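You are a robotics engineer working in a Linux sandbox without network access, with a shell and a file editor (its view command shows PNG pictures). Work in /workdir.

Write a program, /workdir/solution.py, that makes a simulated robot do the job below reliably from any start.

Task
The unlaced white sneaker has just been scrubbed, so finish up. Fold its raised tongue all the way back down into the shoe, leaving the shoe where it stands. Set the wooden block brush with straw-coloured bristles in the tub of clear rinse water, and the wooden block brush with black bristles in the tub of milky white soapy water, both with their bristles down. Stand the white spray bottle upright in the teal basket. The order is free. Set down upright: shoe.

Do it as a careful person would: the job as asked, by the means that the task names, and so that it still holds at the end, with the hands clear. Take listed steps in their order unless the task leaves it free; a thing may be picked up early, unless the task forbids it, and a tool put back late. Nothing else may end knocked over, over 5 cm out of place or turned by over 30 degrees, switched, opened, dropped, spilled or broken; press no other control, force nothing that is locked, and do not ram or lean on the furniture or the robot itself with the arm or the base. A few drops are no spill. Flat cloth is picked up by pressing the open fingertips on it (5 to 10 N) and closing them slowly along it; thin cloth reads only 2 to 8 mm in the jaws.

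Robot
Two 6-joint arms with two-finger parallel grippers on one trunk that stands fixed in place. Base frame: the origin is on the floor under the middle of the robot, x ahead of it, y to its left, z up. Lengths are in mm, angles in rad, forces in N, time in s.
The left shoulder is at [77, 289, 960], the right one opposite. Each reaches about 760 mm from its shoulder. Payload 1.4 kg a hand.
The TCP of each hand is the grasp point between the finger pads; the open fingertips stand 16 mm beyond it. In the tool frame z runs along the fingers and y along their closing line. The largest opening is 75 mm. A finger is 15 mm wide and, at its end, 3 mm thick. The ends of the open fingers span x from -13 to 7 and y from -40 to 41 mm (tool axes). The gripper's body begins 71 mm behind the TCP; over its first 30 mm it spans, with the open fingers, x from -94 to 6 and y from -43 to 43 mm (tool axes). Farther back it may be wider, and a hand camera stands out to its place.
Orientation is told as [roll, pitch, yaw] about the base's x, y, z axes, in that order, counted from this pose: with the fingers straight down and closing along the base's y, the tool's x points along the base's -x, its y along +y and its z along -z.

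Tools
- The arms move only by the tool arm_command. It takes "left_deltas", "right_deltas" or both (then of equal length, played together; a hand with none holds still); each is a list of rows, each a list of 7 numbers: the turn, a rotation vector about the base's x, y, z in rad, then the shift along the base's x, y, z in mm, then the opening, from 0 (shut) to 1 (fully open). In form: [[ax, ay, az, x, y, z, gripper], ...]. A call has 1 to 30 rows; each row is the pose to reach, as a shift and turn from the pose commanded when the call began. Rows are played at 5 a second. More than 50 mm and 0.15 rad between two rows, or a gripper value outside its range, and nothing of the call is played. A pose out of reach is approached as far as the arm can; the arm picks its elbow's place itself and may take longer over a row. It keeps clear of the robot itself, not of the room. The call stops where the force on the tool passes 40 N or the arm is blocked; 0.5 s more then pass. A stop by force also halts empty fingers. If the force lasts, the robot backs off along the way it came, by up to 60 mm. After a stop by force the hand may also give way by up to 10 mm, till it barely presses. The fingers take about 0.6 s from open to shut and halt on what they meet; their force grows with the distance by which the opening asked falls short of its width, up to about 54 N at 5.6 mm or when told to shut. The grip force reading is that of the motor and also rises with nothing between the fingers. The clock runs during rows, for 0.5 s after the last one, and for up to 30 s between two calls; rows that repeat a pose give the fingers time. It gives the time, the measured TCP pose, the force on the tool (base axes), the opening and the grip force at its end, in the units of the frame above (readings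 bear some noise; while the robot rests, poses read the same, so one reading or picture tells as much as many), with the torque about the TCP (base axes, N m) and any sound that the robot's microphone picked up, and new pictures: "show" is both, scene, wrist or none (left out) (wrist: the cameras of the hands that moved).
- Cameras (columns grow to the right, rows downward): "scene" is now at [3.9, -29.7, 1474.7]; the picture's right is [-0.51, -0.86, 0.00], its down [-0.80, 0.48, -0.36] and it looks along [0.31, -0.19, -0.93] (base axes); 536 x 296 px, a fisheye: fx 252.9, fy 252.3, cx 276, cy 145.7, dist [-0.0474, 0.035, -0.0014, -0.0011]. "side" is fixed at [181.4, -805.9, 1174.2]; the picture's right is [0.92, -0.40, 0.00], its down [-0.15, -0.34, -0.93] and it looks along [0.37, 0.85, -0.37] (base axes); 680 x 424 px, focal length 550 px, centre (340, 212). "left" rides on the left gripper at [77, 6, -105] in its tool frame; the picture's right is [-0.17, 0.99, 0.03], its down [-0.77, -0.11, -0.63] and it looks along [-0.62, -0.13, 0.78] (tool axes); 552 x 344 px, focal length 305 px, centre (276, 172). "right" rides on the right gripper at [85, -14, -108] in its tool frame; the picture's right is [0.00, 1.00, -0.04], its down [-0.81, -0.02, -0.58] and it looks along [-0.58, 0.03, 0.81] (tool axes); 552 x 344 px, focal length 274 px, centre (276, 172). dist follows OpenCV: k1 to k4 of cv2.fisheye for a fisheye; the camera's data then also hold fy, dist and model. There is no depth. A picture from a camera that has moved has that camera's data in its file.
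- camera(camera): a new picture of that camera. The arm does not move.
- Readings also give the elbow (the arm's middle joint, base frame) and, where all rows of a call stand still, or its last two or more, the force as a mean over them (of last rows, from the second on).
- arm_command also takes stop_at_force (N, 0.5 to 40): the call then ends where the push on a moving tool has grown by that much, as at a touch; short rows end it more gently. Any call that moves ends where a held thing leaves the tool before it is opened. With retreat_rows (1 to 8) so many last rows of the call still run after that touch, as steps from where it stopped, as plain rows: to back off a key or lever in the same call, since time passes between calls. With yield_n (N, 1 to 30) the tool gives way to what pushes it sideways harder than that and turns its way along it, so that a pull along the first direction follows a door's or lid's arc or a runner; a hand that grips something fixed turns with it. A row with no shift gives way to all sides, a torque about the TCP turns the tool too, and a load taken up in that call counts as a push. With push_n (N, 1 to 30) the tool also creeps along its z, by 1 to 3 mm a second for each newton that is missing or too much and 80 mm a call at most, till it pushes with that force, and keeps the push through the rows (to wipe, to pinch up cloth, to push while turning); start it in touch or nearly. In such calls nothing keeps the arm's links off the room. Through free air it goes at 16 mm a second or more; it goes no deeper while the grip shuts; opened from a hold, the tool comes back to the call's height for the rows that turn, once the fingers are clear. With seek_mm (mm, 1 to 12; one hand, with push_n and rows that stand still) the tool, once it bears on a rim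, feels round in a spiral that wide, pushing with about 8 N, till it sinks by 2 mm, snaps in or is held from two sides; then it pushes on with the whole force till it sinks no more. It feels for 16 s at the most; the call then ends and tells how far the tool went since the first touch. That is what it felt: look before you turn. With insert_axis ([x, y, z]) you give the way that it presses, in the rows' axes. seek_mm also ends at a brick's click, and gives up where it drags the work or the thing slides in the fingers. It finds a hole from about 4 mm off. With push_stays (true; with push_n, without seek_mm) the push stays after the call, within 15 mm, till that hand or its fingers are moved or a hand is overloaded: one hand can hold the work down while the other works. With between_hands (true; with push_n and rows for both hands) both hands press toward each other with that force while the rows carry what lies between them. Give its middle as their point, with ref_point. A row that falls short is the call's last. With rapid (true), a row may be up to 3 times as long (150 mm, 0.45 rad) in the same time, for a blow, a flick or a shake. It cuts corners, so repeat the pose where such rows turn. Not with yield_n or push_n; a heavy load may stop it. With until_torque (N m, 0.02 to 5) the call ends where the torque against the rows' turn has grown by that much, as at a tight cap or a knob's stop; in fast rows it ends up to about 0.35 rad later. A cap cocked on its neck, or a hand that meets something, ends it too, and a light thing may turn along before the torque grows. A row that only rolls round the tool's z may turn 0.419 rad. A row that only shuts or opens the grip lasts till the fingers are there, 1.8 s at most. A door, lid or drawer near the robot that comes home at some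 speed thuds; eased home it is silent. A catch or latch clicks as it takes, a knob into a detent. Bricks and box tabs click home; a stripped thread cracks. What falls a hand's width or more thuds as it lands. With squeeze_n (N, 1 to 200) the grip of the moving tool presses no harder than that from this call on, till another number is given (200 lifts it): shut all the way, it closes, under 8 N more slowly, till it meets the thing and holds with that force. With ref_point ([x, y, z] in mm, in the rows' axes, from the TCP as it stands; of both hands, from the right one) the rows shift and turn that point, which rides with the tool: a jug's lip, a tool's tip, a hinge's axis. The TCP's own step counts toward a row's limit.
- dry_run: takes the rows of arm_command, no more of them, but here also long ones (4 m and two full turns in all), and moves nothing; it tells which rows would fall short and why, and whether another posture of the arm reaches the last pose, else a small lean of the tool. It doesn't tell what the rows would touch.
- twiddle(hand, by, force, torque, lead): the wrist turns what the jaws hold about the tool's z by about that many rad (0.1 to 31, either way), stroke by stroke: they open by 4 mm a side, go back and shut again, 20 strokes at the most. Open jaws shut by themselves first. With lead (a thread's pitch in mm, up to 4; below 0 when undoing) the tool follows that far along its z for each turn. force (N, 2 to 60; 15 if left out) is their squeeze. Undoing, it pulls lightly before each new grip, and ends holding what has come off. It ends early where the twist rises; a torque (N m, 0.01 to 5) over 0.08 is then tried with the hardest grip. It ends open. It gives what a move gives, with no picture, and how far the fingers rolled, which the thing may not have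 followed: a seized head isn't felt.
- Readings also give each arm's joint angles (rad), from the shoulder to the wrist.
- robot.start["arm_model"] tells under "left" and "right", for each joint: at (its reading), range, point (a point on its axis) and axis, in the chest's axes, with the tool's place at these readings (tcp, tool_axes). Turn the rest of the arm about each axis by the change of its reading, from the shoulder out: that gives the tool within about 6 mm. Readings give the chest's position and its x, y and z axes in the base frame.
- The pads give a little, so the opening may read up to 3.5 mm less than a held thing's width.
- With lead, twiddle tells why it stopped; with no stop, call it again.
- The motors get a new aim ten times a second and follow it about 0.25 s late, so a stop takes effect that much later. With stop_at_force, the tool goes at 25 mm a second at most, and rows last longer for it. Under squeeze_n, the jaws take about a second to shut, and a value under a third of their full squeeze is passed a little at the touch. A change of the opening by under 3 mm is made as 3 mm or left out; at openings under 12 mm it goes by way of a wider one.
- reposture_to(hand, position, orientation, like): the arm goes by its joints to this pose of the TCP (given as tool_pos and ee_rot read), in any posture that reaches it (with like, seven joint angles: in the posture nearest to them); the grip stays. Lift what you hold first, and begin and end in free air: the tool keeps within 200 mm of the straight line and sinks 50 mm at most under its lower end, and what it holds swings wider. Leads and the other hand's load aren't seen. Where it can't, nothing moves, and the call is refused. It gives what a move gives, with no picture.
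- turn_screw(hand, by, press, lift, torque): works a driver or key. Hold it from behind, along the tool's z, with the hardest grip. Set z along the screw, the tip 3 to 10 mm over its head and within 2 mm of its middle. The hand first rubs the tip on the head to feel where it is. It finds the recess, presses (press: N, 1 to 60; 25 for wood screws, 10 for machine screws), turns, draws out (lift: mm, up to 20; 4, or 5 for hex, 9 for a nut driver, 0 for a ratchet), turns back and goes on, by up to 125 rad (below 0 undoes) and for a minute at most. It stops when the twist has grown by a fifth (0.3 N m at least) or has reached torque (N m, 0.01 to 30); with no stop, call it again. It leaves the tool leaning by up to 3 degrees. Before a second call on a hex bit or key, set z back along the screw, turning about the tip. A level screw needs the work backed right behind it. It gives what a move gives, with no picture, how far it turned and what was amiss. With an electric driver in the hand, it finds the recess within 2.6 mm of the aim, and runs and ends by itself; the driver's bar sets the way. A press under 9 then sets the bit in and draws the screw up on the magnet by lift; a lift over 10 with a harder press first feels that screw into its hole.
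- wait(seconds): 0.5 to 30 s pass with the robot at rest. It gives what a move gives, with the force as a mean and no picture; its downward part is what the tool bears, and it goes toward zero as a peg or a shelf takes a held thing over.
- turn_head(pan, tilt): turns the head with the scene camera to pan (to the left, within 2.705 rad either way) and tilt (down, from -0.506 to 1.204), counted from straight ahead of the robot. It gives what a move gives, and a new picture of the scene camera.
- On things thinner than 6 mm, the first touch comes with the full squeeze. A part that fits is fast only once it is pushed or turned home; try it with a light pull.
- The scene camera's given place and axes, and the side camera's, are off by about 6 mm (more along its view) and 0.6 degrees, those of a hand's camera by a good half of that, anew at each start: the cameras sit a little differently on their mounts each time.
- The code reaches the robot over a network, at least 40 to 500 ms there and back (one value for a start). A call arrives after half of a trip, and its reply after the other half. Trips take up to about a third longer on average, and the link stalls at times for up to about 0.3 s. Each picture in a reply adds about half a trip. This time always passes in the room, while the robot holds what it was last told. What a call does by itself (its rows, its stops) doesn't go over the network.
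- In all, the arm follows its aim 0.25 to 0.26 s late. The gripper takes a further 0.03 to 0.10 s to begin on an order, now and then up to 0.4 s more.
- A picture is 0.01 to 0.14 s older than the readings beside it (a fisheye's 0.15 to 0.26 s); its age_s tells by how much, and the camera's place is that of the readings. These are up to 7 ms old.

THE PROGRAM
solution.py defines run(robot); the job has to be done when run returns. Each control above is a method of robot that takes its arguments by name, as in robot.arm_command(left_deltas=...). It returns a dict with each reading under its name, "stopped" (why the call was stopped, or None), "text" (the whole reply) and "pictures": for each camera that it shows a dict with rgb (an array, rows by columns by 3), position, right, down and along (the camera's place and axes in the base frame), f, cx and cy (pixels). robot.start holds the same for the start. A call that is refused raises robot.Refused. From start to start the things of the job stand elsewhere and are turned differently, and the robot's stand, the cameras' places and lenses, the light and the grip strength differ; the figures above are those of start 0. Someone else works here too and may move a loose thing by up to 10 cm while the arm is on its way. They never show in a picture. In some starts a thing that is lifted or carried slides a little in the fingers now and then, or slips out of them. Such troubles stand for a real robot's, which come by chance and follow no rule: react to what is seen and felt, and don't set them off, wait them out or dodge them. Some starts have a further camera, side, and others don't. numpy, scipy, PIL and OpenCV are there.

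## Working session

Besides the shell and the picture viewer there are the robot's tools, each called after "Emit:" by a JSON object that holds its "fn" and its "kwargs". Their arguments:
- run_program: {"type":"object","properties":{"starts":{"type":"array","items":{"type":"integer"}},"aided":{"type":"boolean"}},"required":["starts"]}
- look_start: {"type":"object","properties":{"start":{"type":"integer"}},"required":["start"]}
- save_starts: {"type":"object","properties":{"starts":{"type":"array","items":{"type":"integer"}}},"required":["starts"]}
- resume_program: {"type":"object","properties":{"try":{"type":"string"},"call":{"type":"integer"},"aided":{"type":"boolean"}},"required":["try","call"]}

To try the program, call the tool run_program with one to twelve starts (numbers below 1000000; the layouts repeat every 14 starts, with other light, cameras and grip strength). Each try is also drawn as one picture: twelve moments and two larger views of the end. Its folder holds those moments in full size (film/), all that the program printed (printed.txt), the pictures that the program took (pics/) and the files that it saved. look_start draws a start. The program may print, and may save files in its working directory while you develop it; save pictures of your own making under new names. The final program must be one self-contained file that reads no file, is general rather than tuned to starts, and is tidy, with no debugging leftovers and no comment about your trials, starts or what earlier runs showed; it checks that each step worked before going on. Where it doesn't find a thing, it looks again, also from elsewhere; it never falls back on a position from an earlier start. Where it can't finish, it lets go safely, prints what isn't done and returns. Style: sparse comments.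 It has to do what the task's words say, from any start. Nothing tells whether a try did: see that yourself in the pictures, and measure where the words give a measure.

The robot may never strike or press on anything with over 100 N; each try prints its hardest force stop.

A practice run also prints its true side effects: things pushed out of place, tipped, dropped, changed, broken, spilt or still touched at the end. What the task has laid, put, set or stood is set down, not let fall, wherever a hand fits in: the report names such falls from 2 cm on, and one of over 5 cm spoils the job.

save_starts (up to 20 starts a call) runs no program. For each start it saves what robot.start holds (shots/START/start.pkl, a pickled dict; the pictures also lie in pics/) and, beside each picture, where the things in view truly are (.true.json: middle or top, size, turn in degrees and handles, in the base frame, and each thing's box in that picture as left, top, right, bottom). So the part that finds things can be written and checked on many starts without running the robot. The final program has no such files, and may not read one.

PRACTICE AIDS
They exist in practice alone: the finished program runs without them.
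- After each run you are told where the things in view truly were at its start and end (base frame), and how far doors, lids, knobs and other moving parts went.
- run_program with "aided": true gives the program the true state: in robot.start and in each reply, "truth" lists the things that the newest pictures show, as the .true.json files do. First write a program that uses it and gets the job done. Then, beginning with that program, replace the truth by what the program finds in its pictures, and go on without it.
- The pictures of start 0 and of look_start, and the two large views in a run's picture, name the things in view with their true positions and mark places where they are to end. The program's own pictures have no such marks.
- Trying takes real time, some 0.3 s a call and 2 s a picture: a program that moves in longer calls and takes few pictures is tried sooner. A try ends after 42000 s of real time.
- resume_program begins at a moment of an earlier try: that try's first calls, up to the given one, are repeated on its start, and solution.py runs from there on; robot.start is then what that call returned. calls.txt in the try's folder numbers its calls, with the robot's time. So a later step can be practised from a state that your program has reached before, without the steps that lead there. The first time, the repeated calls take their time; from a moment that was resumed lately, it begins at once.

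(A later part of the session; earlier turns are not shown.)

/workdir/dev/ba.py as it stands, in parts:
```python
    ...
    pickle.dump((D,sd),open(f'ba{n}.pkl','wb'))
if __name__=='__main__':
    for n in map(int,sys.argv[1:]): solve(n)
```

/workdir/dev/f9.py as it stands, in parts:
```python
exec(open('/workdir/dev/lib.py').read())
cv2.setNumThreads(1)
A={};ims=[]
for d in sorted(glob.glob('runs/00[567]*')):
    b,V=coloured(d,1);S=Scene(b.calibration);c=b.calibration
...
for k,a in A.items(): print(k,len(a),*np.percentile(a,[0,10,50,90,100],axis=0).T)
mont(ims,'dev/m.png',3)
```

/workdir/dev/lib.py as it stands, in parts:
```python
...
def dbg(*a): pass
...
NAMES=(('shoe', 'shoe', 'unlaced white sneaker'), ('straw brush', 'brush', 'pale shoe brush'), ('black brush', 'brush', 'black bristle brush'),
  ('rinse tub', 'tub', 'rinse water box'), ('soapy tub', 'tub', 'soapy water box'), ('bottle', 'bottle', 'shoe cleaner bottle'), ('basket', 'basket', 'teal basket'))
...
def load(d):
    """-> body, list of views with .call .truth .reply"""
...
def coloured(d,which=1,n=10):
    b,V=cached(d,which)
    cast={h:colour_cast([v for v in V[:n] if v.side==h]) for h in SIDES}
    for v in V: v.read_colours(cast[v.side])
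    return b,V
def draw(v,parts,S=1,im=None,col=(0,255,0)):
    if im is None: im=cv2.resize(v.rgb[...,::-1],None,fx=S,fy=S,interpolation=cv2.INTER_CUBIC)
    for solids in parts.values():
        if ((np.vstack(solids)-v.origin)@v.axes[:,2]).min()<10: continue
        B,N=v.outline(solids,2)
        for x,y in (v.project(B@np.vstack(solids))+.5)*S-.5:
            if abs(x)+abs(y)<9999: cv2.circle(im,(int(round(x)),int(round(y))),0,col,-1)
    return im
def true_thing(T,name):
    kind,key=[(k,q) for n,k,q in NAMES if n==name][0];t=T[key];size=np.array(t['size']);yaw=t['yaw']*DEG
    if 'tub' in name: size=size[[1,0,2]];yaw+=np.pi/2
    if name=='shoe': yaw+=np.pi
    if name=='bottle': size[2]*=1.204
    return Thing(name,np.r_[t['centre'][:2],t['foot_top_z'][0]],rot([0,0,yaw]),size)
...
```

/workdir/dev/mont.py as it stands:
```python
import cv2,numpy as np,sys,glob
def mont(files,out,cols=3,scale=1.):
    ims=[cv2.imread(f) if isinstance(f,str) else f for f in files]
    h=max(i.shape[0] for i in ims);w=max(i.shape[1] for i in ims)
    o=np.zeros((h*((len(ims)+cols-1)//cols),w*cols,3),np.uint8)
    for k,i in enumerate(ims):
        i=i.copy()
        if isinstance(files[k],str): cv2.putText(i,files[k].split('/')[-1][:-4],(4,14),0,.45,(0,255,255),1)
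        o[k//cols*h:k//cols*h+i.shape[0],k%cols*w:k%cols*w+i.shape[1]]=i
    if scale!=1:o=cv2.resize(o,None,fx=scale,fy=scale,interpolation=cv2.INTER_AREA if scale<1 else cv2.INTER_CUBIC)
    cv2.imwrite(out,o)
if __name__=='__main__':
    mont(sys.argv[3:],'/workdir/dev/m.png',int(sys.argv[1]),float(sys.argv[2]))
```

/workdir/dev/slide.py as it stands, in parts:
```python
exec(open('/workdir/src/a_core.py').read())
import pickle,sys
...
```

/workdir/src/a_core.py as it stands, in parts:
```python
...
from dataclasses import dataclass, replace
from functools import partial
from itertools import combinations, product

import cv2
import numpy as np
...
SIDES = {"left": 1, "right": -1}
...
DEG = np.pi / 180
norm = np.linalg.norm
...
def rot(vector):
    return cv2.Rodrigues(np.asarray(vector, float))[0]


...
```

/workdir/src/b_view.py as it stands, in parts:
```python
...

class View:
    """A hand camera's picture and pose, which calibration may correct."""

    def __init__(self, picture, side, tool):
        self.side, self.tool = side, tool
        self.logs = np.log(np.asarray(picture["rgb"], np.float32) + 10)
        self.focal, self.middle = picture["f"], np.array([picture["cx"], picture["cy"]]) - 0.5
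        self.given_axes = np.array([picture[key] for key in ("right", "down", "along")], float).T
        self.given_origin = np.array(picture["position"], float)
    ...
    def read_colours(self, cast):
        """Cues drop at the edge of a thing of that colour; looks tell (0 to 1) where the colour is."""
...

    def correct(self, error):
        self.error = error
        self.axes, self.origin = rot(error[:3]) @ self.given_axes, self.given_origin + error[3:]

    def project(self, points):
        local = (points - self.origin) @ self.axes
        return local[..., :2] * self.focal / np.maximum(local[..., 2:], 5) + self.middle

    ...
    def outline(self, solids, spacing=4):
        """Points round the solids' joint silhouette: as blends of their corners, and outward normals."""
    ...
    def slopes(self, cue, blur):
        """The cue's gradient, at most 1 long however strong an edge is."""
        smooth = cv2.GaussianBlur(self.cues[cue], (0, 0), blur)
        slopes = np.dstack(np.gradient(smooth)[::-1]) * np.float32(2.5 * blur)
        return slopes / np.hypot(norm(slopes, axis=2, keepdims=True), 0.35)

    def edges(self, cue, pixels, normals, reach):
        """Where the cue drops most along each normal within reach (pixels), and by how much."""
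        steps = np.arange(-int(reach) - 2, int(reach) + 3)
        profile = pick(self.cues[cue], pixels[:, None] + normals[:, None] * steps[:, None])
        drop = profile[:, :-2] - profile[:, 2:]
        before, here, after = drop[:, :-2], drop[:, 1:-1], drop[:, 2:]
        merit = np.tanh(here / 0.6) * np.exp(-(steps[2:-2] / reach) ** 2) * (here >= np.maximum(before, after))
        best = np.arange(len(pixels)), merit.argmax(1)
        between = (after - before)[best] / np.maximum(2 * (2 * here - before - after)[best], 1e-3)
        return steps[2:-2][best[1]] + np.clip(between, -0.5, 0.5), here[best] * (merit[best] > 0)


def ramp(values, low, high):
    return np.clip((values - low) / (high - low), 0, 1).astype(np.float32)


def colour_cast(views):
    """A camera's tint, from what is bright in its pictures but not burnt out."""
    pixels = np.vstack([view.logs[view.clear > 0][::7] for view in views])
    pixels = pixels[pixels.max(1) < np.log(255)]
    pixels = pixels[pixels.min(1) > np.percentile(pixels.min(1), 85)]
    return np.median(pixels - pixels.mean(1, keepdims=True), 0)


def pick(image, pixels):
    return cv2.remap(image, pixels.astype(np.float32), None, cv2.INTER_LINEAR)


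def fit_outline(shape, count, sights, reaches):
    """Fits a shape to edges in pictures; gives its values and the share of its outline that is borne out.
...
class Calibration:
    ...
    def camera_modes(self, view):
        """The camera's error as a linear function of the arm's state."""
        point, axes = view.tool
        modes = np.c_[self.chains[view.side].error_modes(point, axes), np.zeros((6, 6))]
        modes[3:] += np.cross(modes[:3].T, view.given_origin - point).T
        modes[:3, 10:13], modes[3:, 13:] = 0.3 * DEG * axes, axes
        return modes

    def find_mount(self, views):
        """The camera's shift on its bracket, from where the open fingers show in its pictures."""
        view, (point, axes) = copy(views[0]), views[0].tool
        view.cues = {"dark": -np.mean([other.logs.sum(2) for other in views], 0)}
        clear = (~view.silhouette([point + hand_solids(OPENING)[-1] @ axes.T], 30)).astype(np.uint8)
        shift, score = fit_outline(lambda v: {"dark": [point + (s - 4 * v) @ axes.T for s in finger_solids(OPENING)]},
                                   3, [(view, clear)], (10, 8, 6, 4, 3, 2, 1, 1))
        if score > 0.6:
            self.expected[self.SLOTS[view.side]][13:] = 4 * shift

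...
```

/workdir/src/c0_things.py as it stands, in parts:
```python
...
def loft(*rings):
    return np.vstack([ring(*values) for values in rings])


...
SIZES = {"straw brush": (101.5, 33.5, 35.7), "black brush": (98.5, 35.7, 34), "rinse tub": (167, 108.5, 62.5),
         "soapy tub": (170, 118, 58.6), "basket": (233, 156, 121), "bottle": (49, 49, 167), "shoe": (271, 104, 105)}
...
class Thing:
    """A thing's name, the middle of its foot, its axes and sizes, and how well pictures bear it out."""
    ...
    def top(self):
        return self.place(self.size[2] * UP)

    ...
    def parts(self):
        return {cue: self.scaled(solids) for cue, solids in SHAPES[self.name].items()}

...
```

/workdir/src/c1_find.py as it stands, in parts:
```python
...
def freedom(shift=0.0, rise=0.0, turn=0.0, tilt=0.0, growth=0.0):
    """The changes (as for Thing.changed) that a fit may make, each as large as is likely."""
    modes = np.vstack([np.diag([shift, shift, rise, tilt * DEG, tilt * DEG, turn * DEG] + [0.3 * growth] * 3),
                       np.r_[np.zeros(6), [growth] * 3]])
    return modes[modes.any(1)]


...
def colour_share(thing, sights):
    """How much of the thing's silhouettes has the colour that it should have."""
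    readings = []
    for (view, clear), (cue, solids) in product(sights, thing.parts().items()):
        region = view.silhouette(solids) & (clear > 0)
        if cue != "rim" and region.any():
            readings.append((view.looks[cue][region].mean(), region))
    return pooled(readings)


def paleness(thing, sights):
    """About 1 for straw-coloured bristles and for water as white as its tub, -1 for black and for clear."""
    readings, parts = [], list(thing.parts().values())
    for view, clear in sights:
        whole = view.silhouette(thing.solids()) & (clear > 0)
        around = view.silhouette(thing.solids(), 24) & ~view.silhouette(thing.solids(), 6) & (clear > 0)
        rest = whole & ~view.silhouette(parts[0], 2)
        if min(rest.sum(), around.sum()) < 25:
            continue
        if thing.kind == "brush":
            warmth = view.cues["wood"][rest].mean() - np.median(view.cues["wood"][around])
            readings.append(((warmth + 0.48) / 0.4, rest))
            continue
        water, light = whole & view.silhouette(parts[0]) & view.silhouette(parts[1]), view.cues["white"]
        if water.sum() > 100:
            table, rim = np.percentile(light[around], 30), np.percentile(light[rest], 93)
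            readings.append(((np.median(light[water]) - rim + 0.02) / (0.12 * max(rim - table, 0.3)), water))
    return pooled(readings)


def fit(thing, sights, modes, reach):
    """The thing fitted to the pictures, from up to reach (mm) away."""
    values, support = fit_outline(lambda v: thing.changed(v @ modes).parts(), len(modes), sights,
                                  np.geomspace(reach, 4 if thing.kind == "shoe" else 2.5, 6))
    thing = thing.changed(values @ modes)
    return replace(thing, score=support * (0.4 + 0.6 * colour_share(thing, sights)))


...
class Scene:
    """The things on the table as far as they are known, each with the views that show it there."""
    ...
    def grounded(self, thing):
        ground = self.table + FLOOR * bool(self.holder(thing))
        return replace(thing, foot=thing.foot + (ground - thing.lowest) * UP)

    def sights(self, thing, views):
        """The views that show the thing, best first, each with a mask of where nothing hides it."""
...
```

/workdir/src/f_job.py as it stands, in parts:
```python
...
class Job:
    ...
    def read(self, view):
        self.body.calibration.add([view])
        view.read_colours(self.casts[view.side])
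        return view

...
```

```bash
cd /workdir && grep -v "^   #" runs/009_start1/dbg.txt | cut -c1-170 | sed -n '8,84p'; tail -1 runs/009_start1/dbg.txt
```

```text
AT basket 0.77 [646.1 249.2 741.9] -0.26 roll 0 table 684.9 [-4.9  2.2 -2.3 -0.3  0.8 -1.9 -2.5]
AT shoe 0.60 [599.4  54.2 733.7] 15.57 roll 0 table 684.9 [-2.6  2.2 -2.1  0.6 -1.6 -0.9 -0.7]
AT rinse tub 0.79 [ 664.6 -238.9  711.1] 1.15 roll 0 table 684.9 [-1.4  3.1 -2.2  1.1  1.6  2.2  0.4]
AT soapy tub 0.86 [ 648.1 -100.9  711.7] 2.26 roll 0 table 684.9 [-2.9  3.1 -1.6  0.3  0.9  0.4  0.5]
AT bottle 0.62 [426.5  95.6 764.1] 0.24 roll 0 table 684.9 [-2.5  0.6 -0.3  0.   0.3 -0.1 -0.1]
AT straw brush 0.92 [ 462.6 -233.5  700.4] 155.21 roll 0 table 684.9 [-0.4  1.5 -0.7  0.2  1.1  0.8  0.7]
AT black brush 0.97 [445.7 -77.2 701.2] 12.19 roll 0 table 684.9 [-2.3  0.8 -0.5  0.2  0.5  0.5  0.7]
  shows basket 0.76 [-0.8 -0.2  1.7] 0.28
AT basket 0.77 [646.4 249.1 741.9] -0.21 roll 0 table 684.7 [-4.6  2.1 -2.1 -0.2  1.5 -1.6 -2. ]
  shows bottle 0.61 [0.2 0.2 0.5] -0.15
AT bottle 0.63 [426.8  95.6 763.9] 0.57 roll 0 table 685.0 [-2.2  0.6 -0.2 -0.   0.4  0.   0.3]
grip bottle basket 65.56 left 0.52 28.95 36.47 151.63 43.73
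  shows bottle 0.53 [-0.5  0.3 -0.1] -0.57
  shows bottle 0.61 [-0.5  0.7 -0.7] -1.32
  shows bottle 0.50 [-3.   1.7 -0.5] -0.55
AT bottle 0.62 [426.8  95.6 763.8] 0.20 roll 0 table 685.1 [-2.2  0.6 -0.3  0.   0.5  0.1  0.2]
  load 0.39 [-2.9 -1.3 -0.6] -2.06
  rest -4.87
  shows bottle 0.48 [-1.9 -1.3 -0.1] -0.57
AT bottle 0.48 [649.6 246.8 766.9] 24.13 roll 0 table 684.6 [-4.4  3.8 -1.3  0.   0.5  0.1  0.2]
  shows shoe 0.50 [ 1.4  0.  -0.6] -0.25
AT shoe 0.61 [599.8  54.5 733.7] 15.37 roll 0 table 684.5 [-2.2  2.5 -2.1  0.4 -1.7 -1.1 -0.8]
  tongue [1 7 0 4 6 7 9 9 9 9 9 9 9 9 0 1 2 1 3 9 9 9 9 9 9] [7 9 6 2 0 0 0 0 0 0 0 0 0 1 1 0 2 2 3 9 9 9 9 9 9]
  shows shoe 0.47 [5.7 2.5 0.5] -1.49
  rest 6.50
  tongue [9 9 9 8 6 8 8 9 9 9 9 9 9 9 2 0 1 0 1 0 1 1 0 0 0] [9 9 9 8 3 1 0 0 0 0 0 0 0 1 0 0 1 2 2 3 1 1 0 0 1]
  shows shoe 0.49 [ 0.4 -0.4 -0.6] -0.64
AT shoe 0.62 [599.1  54.2 734. ] 15.31 roll 0 table 684.5 [-2.9  2.2 -2.   0.3 -1.9 -1.3 -0.9]
  shows rinse tub 0.70 [-1.   0.2 -1.3] -0.42
AT rinse tub 0.73 [ 664.5 -239.3  711.1] 0.77 roll 0 table 684.3 [-1.5  2.7 -2.2  0.8  1.4  2.1  0.3]
  shows straw brush 0.76 [ 0.2  0.3 -1.1] 0.05
AT straw brush 0.83 [ 462.4 -233.6  700.2] 155.23 roll 0 table 684.5 [-0.6  1.4 -1.   0.2  1.   0.8  0.7]
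grip straw brush rinse tub 43.35 right [0.5 0. ] 34.00 76.80 145.55 21.38
  shows straw brush 0.77 [ 3.4 -0.7 -2.1] -0.24
  shows straw brush 0.78 [ 3.8 -1.7 -2.3] -0.15
  shows straw brush 0.72 [ 4.9 -2.3 -2.2] -0.52
AT straw brush 0.82 [ 462.8 -233.4  700. ] 155.05 roll 0 table 684.7 [-0.2  1.6 -1.2  0.   0.4  0.6  0.5]
  shows rinse tub 0.82 [-0.6 -1.1 -2.5] 0.19
  load 0.56 [ 1.7 -0.3 -0.2] 1.31
  rest -3.38
  shows straw brush 0.39 [ 0.1  0.8 -1.2] 1.22
  fits straw brush 0.00 0.40@667,-237 0.40@667,-237 0.26@680,-236 0.41@667,-237 0.15@654,-140
  fits straw brush 1.57 0.37@667,-238 0.36@667,-220 0.36@667,-220 0.37@667,-238 0.24@688,-238
  fits straw brush 3.14 0.38@677,-235 0.15@669,-221 0.38@677,-235 0.24@676,-248 0.24@676,-248
AT straw brush 0.41 [ 667.3 -237.4  702.6] 1.64 roll 0 table 684.0 [ 1.3  2.6 -2.6  0.6  0.4  0.6  0.5]
  shows soapy tub 0.82 [-1.3  0.  -0.3] -0.35
AT soapy tub 0.76 [ 648.4 -100.7  711.2] 2.11 roll 0 table 684.2 [-2.6  3.3 -2.1  0.1  1.1  0.4  0.5]
  shows black brush 0.86 [-0.4  1.3  0.1] -0.24
AT black brush 0.89 [445.5 -76.4 700.5] 11.95 roll 0 table 684.2 [-2.5  1.6 -1.1 -0.1  0.7  0.6  0.8]
grip black brush soapy tub 46.68 right [0.6 0. ] 34.00 45.05 148.59 25.41
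  shows black brush 0.07 [1.4 0.7 0.2] -1.09
MISHAP the black brush is not where it was
  shows soapy tub 0.76 [-1.9 -0.1 -0.2] -0.27
AT soapy tub 0.79 [ 648.2 -100.7  711.2] 2.05 roll 0 table 684.2 [-2.8  3.3 -2.1  0.1  1.   0.2  0.4]
  fits black brush 0.00 0.94@492,-109 0.14@332,-240 0.13@341,149
  fits black brush 1.57 0.30@488,-88 0.30@493,-109 0.30@493,-109 0.30@493,-109 0.30@488,-88
  fits black brush 3.14 0.16@500,-102 0.12@491,-99 0.13@510,-120 0.20@338,-266 0.21@338,-265
AT black brush 0.94 [ 492.2 -109.3  700.3] 10.85 roll 0 table 684.4 [-0.8  1.7 -1.3  0.9  0.7  0.6  0.8]
grip black brush soapy tub 46.67 right [0.6 0. ] 34.00 44.59 158.82 25.40
  shows black brush 0.80 [ 2.1  0.6 -1.4] -0.18
  shows black brush 0.75 [ 2.8  0.8 -1.5] -0.08
  shows black brush 0.58 [ 4.2  1.1 -1.2] -0.66
AT black brush 0.85 [ 492.3 -109.2  700.4] 10.74 roll 0 table 684.4 [-0.7  1.8 -1.3  0.7  0.2  0.5  0.6]
  shows soapy tub 0.83 [-0.  -0.4 -1.5] 0.02
  load 0.63 [ 1.1  0.4 -0.7] 1.00
  rest -2.36
  shows black brush 0.31 [ 1.9  0.6 -0.1] 1.52
  fits black brush 0.00 0.31@645,-97 0.19@617,-99 0.32@645,-97 0.34@645,-97 0.36@645,-97
  fits black brush 1.57 0.29@643,-80 0.26@646,-101 0.20@622,-80 0.30@643,-101 0.30@643,-101
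  fits black brush 3.14 0.39@655,-94 0.38@655,-94 0.27@671,-94 0.39@655,-94 0.00@682,-242
  fits black brush 0.00 0.39@645,-97 0.17@297,523 0.16@703,-529 0.34@642,-97 0.15@808,-549
  fits black brush 1.57 0.24@643,-81 0.14@722,-520 0.16@318,523 0.05@273,345 0.12@677,-560
  fits black brush 3.14 0.25@655,-95 0.16@302,571 0.14@723,-524 0.09@243,347 0.09@823,-531
MISHAP the black brush was not found again
  fits black brush 0.00 0.31@645,-97 0.18@617,-99 0.27@651,-97 0.33@645,-97 0.35@645,-97
  fits black brush 1.57 0.32@643,-79 0.26@648,-101 0.23@622,-80 0.33@643,-101 0.32@643,-101
  fits black brush 3.14 0.38@655,-93 0.24@624,-94 0.38@655,-93 0.38@655,-93 0.05@712,-181
cpu 285.37
```

```bash
cd /workdir && cat >> dev/lib.py <<'EOF'
def replay(d,which='end'):
    """-> body, scene, coloured views of a run of the full program"""
    b,V,L=load(d);st,E,T=pickle.load(open(d+'/state_%s.pkl'%which,'rb'));c=b.calibration;c.state=st
    if which=='survey': V=V[:len(E)]
    for i,v in enumerate(V): v.correct(E[i] if i<len(E) else c.camera_modes(v)@st[c.SLOTS[v.side]])
    S=Scene(c);S.things={n:Thing(**t) for n,t in T.items()};S.views={n:[] for n in T}
    S.cast={h:colour_cast([v for v in V[:16] if v.side==h]) for h in SIDES}
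    return b,S,V
def tint(S,views):
    for v in views: v.read_colours(S.cast[v.side])
    return views
EOF
cat > dev/g1.py <<'EOF'
exec(open('/workdir/dev/lib.py').read())
import re
d=sys.argv[1];b,S,V=replay(d);ims=[]
T=open(d+'/dbg.txt').read()
for n in('straw brush','black brush'):
    call=int(re.findall(r'#(\d+) camera \w+\n  shows %s 0\.3'%n,T)[0]);i=[v.call for v in V].index(call)
    t=S.things[n]
    for v in tint(S,V[i:i+2]):
        s=S.sights(t,[v]);im=draw(v,t.parts())
        if s: im[s[0][1]==0]=im[s[0][1]==0]*[.7,.7,1]
        ims.append(im)
mont(ims,'dev/m.png',2)
EOF
python3 dev/g1.py runs/009_start1
```

```text
(no output)
```

View /workdir/dev/m.png

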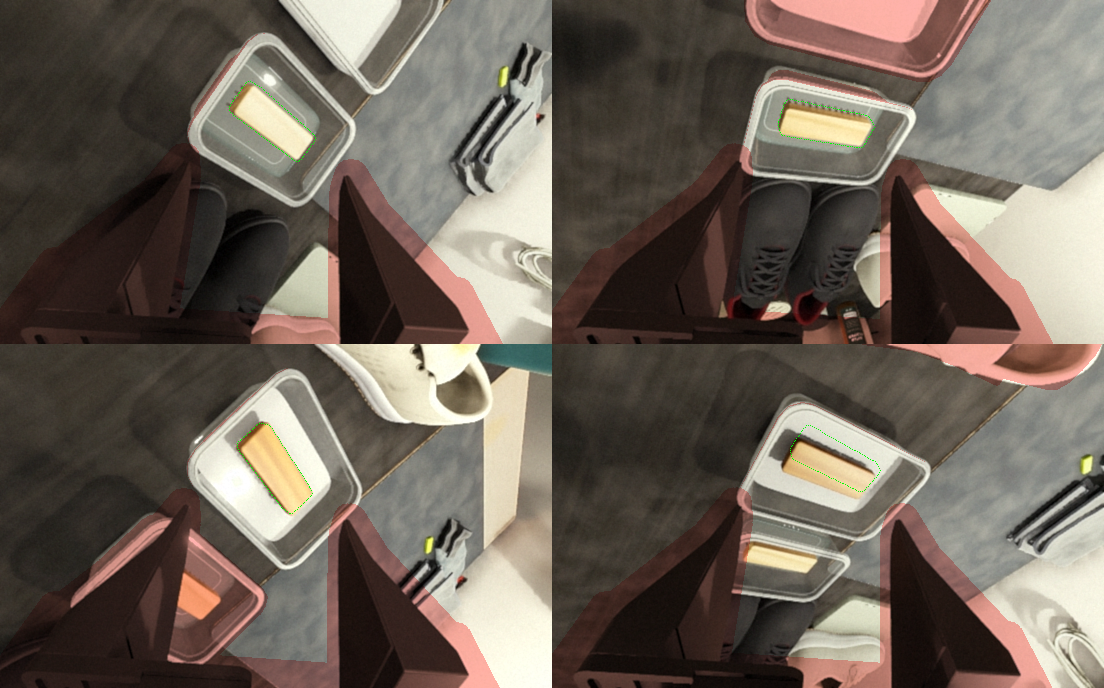

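```bash
cd /workdir && cat > dev/g2.py <<'EOF'
exec(open('/workdir/dev/lib.py').read())
import re
d=sys.argv[1];b,S,V=replay(d);ims=[]
T=open(d+'/dbg.txt').read()
for n in('straw brush','black brush'):
    call=int(re.findall(r'#(\d+) camera \w+\n  shows %s 0\.3'%n,T)[0]);i=[v.call for v in V].index(call)
    v=tint(S,[V[i]])[0]
    t=true_thing(v.truth,n);t.foot+=[-1,2,0];t=S.grounded(replace(t,size=S.things[n].size));s=S.sights(t,[v])
    for reach in(18,10,6):
        f=fit(t,s,freedom(8,2,4),reach);print(n,reach,f.score,colour_share(f,s),f.foot-t.foot)
    B,N=v.outline(f.parts()['wood']);P=v.project(B@f.parts()['wood'][0]);m,dr=v.edges('wood',P,N,3);print(m[::2],dr[::2])
    x,y=v.project(t.middle)
    ims.append(cv2.getRectSubPix(draw(v,f.parts(),3),(400,400),(3*x,3*y)))
    c=cv2.getRectSubPix(v.cues['wood'],(133,133),(x,y));ims.append(cv2.resize(cv2.cvtColor(np.clip((c-c.min())*110,0,255).astype(np.uint8),8),(400,400)))
mont(ims,'dev/m.png',4)
EOF
python3 dev/g2.py runs/009_start1
```

```text
straw brush 18 0.36535123339174996 0.42941717789286504 [ 0.9  1.4 -1. ]
straw brush 10 0.36039844847363506 0.4285779066196797 [ 1.   1.3 -0.8]
straw brush 6 0.3598274211881349 0.427241899508262 [ 1.   1.3 -0.7]
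[-3.  -3.1 -3.1 -3.5 -2.6 -0.8 -1.  -1.1 -1.3 -1.5 -1.7 -1.8 -2.1 -2.3 -3.1 -1.7  0.  -0.2 -0.2 -0.3  0.4 -0.6 -0.6 -0.9 -0.9 -1.1 -1.1 -1.2 -1.2 -1.6 -2.3] [0.3 0.3 0.3 0.  0.3 0.3 0.3 0.3 0.4 0.4 0.4 0.4 0.4 0.4 0.5 0.3 0.6 0.7 0.6 0.6 0.3 0.3 0.3 0.3 0.2 0.3 0.3 0.3 0.3 0.3 0.3]
black brush 18 0.44239615277751776 0.9204198183256139 [ 0.1  2.5 -1.2]
black brush 10 0.44843999316192457 0.9205900450920089 [ 0.1  2.6 -1.2]
black brush 6 0.4465853156304611 0.9212401117881616 [ 0.1  2.6 -1.1]
[-3.5 -3.1 -2.6 -1.8 -1.4 -0.9 -1.2 -1.  -1.  -1.2 -1.4 -1.3 -1.6 -1.6 -1.7 -1.4 -1.1 -0.6 -0.2  0.1 -0.  -1.4 -2.1 -2.2 -2.  -2.2 -2.  -1.9 -2.1 -1.9 -2.1 -2.9] [0.4 0.4 0.4 0.4 0.3 0.6 0.6 0.7 0.7 0.6 0.5 0.5 0.5 0.6 0.6 0.7 0.7 0.8 0.8 0.9 0.9 0.6 0.6 0.6 0.6 0.5 0.5 0.5 0.5 0.4 0.4 0.4]
```

View /workdir/dev/m.png

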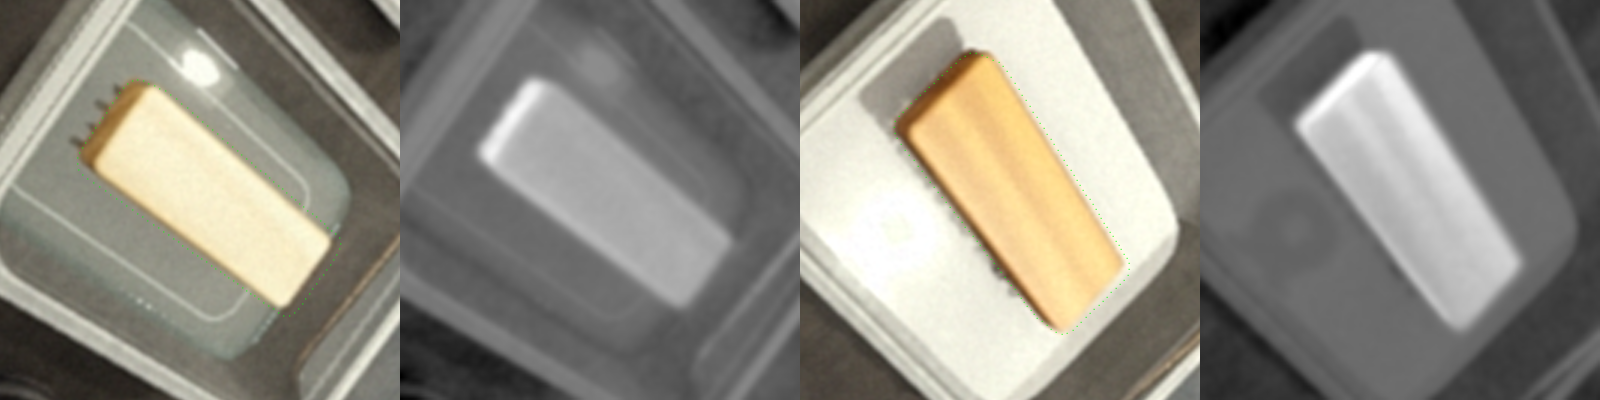

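```bash
cd /workdir && python3 - <<'EOF'
s=open('/workdir/src/b_view.py').read()
a=s.index('class View:');b=s.index('    def correct')
s=s[:a]+'''@lru_cache(maxsize=28)
class Colours:
    """A picture's colours. Cues drop at the edge of a thing of that colour; looks tell (0 to 1) where it is."""

    def __init__(self, view):
        logs = np.log(cv2.GaussianBlur(np.float32(view.rgb), (0, 0), 0.7) + 10)
        red, green, blue = np.moveaxis(logs - view.cast, 2, 0)
        burnt = ramp(logs[..., 0], np.log(250), np.log(260))
        red = red + burnt * np.maximum(1.7 * green - 0.7 * blue - red, 0)
        self.light, self.warmth = (red + green + blue) / 3, 2.3 * red - 1.6 * blue
        r, g, b, white = np.exp([red, green, blue, self.light])
        self.level = cv2.GaussianBlur(white, (0, 0), 3)
        self.cues = {"white": white, "grey": white, "rim": white, "dark": -white,
                     "teal": 2 * (g - r), "wood": 2.3 * r - 1.6 * b}
        low, high = np.percentile(self.light[view.clear > 0], (20, 95))
        grade, hue = (red - low) / (high - low), red - blue
        bright = ramp(grade, 0.25, 0.6)
        thin = cv2.morphologyEx(self.light, cv2.MORPH_TOPHAT, np.ones((11, 11)))
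        self.looks = {"white": ramp(grade, 0.4, 0.75) * ramp(hue, 0.4, 0.2),
                      "grey": ramp(grade, 0.1, 0.3) * ramp(hue, 0.2, 0.1),
                      "rim": ramp(thin, 0.05, 0.3) * bright,
                      "dark": 1 - bright,
                      "teal": ramp(green - red, 0.12, 0.3),
                      "wood": np.maximum(bright * (0.25 + 0.75 * ramp(hue, 0.07, 0.22)), ramp(hue, 0.45, 0.7))}


class View:
    """A hand camera's picture and pose, which calibration may correct."""

    def __init__(self, picture, side, tool):
        self.side, self.tool = side, tool
        self.rgb, self.cast = np.asarray(picture["rgb"], np.uint8), None
        self.focal, self.middle = picture["f"], np.array([picture["cx"], picture["cy"]]) - 0.5
        self.given_axes = np.array([picture[key] for key in ("right", "down", "along")], float).T
        self.given_origin = np.array(picture["position"], float)
        self.clear = np.ones(self.rgb.shape[:2], np.uint8)
        self.correct(np.zeros(6))

    @property
    def logs(self):
        return np.log(np.float32(self.rgb) + 10)

    def colours(self):
        return Colours(self)

'''+s[b:]
s=s.replace('''        smooth = cv2.GaussianBlur(self.cues[cue], (0, 0), blur)
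        slopes = np.dstack(np.gradient(smooth)[::-1]) * np.float32(2.5 * blur)
        return slopes / np.hypot(norm(slopes, axis=2, keepdims=True), 0.35)''','''        smooth = cv2.GaussianBlur(self.colours().cues[cue], (0, 0), blur)
        slopes = np.dstack(np.gradient(smooth)[::-1]) * np.float32(2.5 * blur)
        return slopes / np.hypot(norm(slopes, axis=2), 0.35 * self.colours().level)[..., None]''')
s=s.replace('''        profile = pick(self.cues[cue], pixels[:, None] + normals[:, None] * steps[:, None])
        drop = profile[:, :-2] - profile[:, 2:]
''','''        across = pixels[:, None] + normals[:, None] * steps[:, None]
        profile, level = pick(self.colours().cues[cue], across), pick(self.colours().level, pixels[:, None])
        drop = (profile[:, :-2] - profile[:, 2:]) / np.maximum(level, 1)
''')
s=s.replace('''        view.cues = {"dark": -np.mean([other.logs.sum(2) for other in views], 0)}
''','''        dark = -np.mean([other.logs.sum(2) for other in views], 0)
        view.colours = lambda: SimpleNamespace(cues={"dark": dark}, level=np.ones_like(dark))
''')
open('/workdir/src/b_view.py','w').write(s)
s=open('/workdir/src/a_core.py').read().replace("from itertools import combinations, product\n","from itertools import combinations, product\nfrom types import SimpleNamespace\n").replace("import partial","import lru_cache, partial")
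open('/workdir/src/a_core.py','w').write(s)
s=open('/workdir/src/c1_find.py').read()
s=s.replace('view.cues["wood"]','view.colours().warmth').replace('view.cues["white"]','view.colours().light').replace("view.looks[","view.colours().looks[")
open('/workdir/src/c1_find.py','w').write(s)
s=open('/workdir/src/f_job.py').read()
s=s.replace("view.read_colours(self.casts[view.side])","view.cast = self.casts[view.side]").replace("view.looks[","view.colours().looks[")
open('/workdir/src/f_job.py','w').write(s)
s=open('/workdir/dev/lib.py').read()
s=s.replace("v.read_colours(cast[v.side])","v.cast=cast[v.side]").replace("v.read_colours(S.cast[v.side])","v.cast=S.cast[v.side]")
open('/workdir/dev/lib.py','w').write(s)
EOF
cat > dev/learn.py <<'EOF'
exec(open('/workdir/dev/lib.py').read())
cv2.setNumThreads(1)
def tub(cue): return lambda g:{cue:[loft((g[5],*g[6:9]),(g[5]+1,*g[6:9]))],'rim':[loft((g[0],*g[1:4]),(g[4],*g[1:4]))]}
brush=lambda g:{'wood':[loft((g[0],*g[1:4]),(g[4],*g[1:4]))]}
K={
'straw brush':([20.5,102,34,5,35.7],[3,2,1,2,.3],brush),
'black brush':([21.8,99,36,5,34],[3,2,1,2,.3],brush),
'soapy tub':([53,172,124,21,56, 16,144,101,20],[3,2,2,4,1, 4,4,4,4],tub('white')),
'rinse tub':([55.5,170,117,21,59, 15,130,88,17],[3,2,2,4,1, 4,6,4,4],tub('grey')),
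'basket':([202,127,23,231,155,32,117],[10,10,5,2,2,5,2],lambda g:{'teal':[loft((1,*g[:3]),(g[6],*g[3:6]))]}),
'bottle':([49.5,112,122.5,40,27,141,127],[1,4,3,4,2,3,2],lambda g:{'white':[loft(*[(z,d,d,d/2-.2) for z,d in((2,g[0]),(g[1],g[0]),(g[2],g[3]))])],'dark':[loft(*[(z,g[4],g[4],g[4]/2-.2) for z in g[5:7]])]}),
'shoe':([168,103,50,-47, 37.5,141,90,44,-62, 86,38,55,16, 172,86,39,50, 96,38,47,109],[5,3,1,3, 4,5,4,1,3, 4,1,4,4, 5,3,2,3, 3,1,4,3],
   lambda g:{'white':[loft((14,*g[:4]),g[4:9],(*g[9:12],18,g[12])),loft((10,*g[13:17]),(*g[9:12],18,g[12]),(*g[17:20],18,g[20]))]}),
}
def learn(name):
    g,gs,shape=K[name];g=np.array(g,float);gs=np.array(gs,float);I=[];nom=np.array(SIZES[name])
    for d in sorted(glob.glob('runs/00[567]*')):
        b,V=coloured(d);S=Scene(b.calibration);V=[v for v in V if v.grip<5]
        for n,_,_ in NAMES: S.things[n]=true_thing(V[9].truth,n);S.things[n].foot[2]=S.table
        S.things['shoe'].tongue=(1.6,2.)
        off=np.mean([fit(S.things[n],S.sights(S.things[n],V[:10]),freedom(8,.3,2),10).foot-S.things[n].foot for n in('straw brush','black brush','bottle','basket')],0)*[1,1,0]
        for t in S.things.values(): t.foot=t.foot+off
        t=S.things[name];e=[]
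        vs=[v for v in V if norm((true_thing(v.truth,name).foot+off-t.foot)[:2])<1.5 and v.origin[2]>t.top[2]+60]
        for v,c in S.sights(t,vs)[:12]:
            C=v.colours();ns=SimpleNamespace(cues={k:C.cues[k] for k in shape(g)},level=C.level);u=copy(v);u.rgb=None;u.colours=lambda ns=ns:ns;e.append((u,c))
        I.append([t.foot,t.yaw,t.size/nom,e,np.zeros(4)]);Colours.cache_clear()
    def put(parts,e): return {c:[e[0]+e[4][:3]+(s*e[2])@rot([0,0,e[1]+e[4][3]*DEG]).T for s in ss] for c,ss in parts.items()}
    for it in range(4):
        sc=[];S=[]
        for e in I:
            sp=[.7,.7,.3,1]
            x,s=fit_outline(lambda x:put(shape(g),e[:4]+[x*sp]),4,e[3],(5,4,3,2.5) if name!='shoe' else(8,6,4));e[4]=x*sp;sc.append(s)
        mean=np.mean([e[4] for e in I],0)
        for e in I:
            for v,c in e[3]:
                u=copy(v);R=rot([0,0,e[1]+e[4][3]*DEG]);u.origin=(v.origin-e[0]-e[4][:3]+mean[:3])@R/e[2];u.axes=e[2][:,None]*(R.T@v.axes);S.append((u,c))
        x,s=fit_outline(lambda x:shape(g+gs*x),len(g),S,(6,4,3,2) if name!='shoe' else (8,6,4));g=g+gs*x
    print(name,g,'score',np.percentile(sc,[0,50,100]).round(2).tolist(),mean,np.std([e[4] for e in I],0))
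if __name__=='__main__':
    from multiprocessing import Pool
    Pool(2,maxtasksperchild=1).map(learn,sys.argv[1:] or list(K),1)
EOF
export OMP_NUM_THREADS=1 OPENBLAS_NUM_THREADS=1; time python3 dev/learn.py
```

```text
black brush [22.7 98.1 35.5  4.  33. ] score [0.84, 0.92, 0.96] [-0.3  0.2  0.  -0.1] [0.4 0.4 0.2 0.3]
straw brush [ 21.7 101.1  33.5   3.9  34.9] score [0.89, 0.94, 0.96] [-0.6  0.1  0.1  0. ] [1.1 0.5 0.3 0.3]
soapy tub [ 51.93930799 175.33478676 126.77389384  21.37488726  52.43128157
  14.52428771 145.80758075 101.74876968  19.82336811] score [0.59, 0.71, 0.85] [-0.3637473  -0.30461139  0.01085799  0.06299517] [0.52389503 0.72697603 0.18630261 0.36697626]
rinse tub [ 55.46131045 175.09891957 121.43524948  21.93127871  56.26834618
  10.01472831 132.55230127  91.07105675  18.62323758] score [0.53, 0.63, 0.69] [-0.30168172 -0.16769622 -0.11245377 -0.06678963] [0.7209525  0.91577091 0.15542045 0.4345669 ]
bottle [ 49.90097246 112.79540236 123.31593814  39.14642526  26.21538969
 141.39305568 127.07602655] score [0.68, 0.74, 0.79] [ 0.51606658  0.43318959 -0.02662904 -0.00992324] [0.55243611 0.72558111 0.0799825  0.08514129]
basket [203.16499787 126.63378236  22.07135573 232.57839037 156.61921368
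  31.53769993 118.64875684] score [0.67, 0.81, 0.87] [ 0.25760221 -0.25404445 -0.00030401 -0.26390961] [0.65671441 0.63254804 0.12213346 0.42418963]
shoe [173.12123217  97.27388467  50.69850827 -44.9172499   32.41774285
 144.92715953  92.83258948  49.17715018 -63.45188637  91.47103581
  38.83228267  53.89814547  35.53486891 173.69366836  85.6850492
  38.78941177  48.84897416  96.67757671  37.4590473   43.37420352
 107.75490561] score [0.54, 0.65, 0.73] [ 0.01143778 -0.23874025  0.00842151 -0.18369535] [0.21336506 0.40991192 0.08483408 0.23089929]
real	0m29.137s
user	0m46.376s
sys	0m3.494s
```

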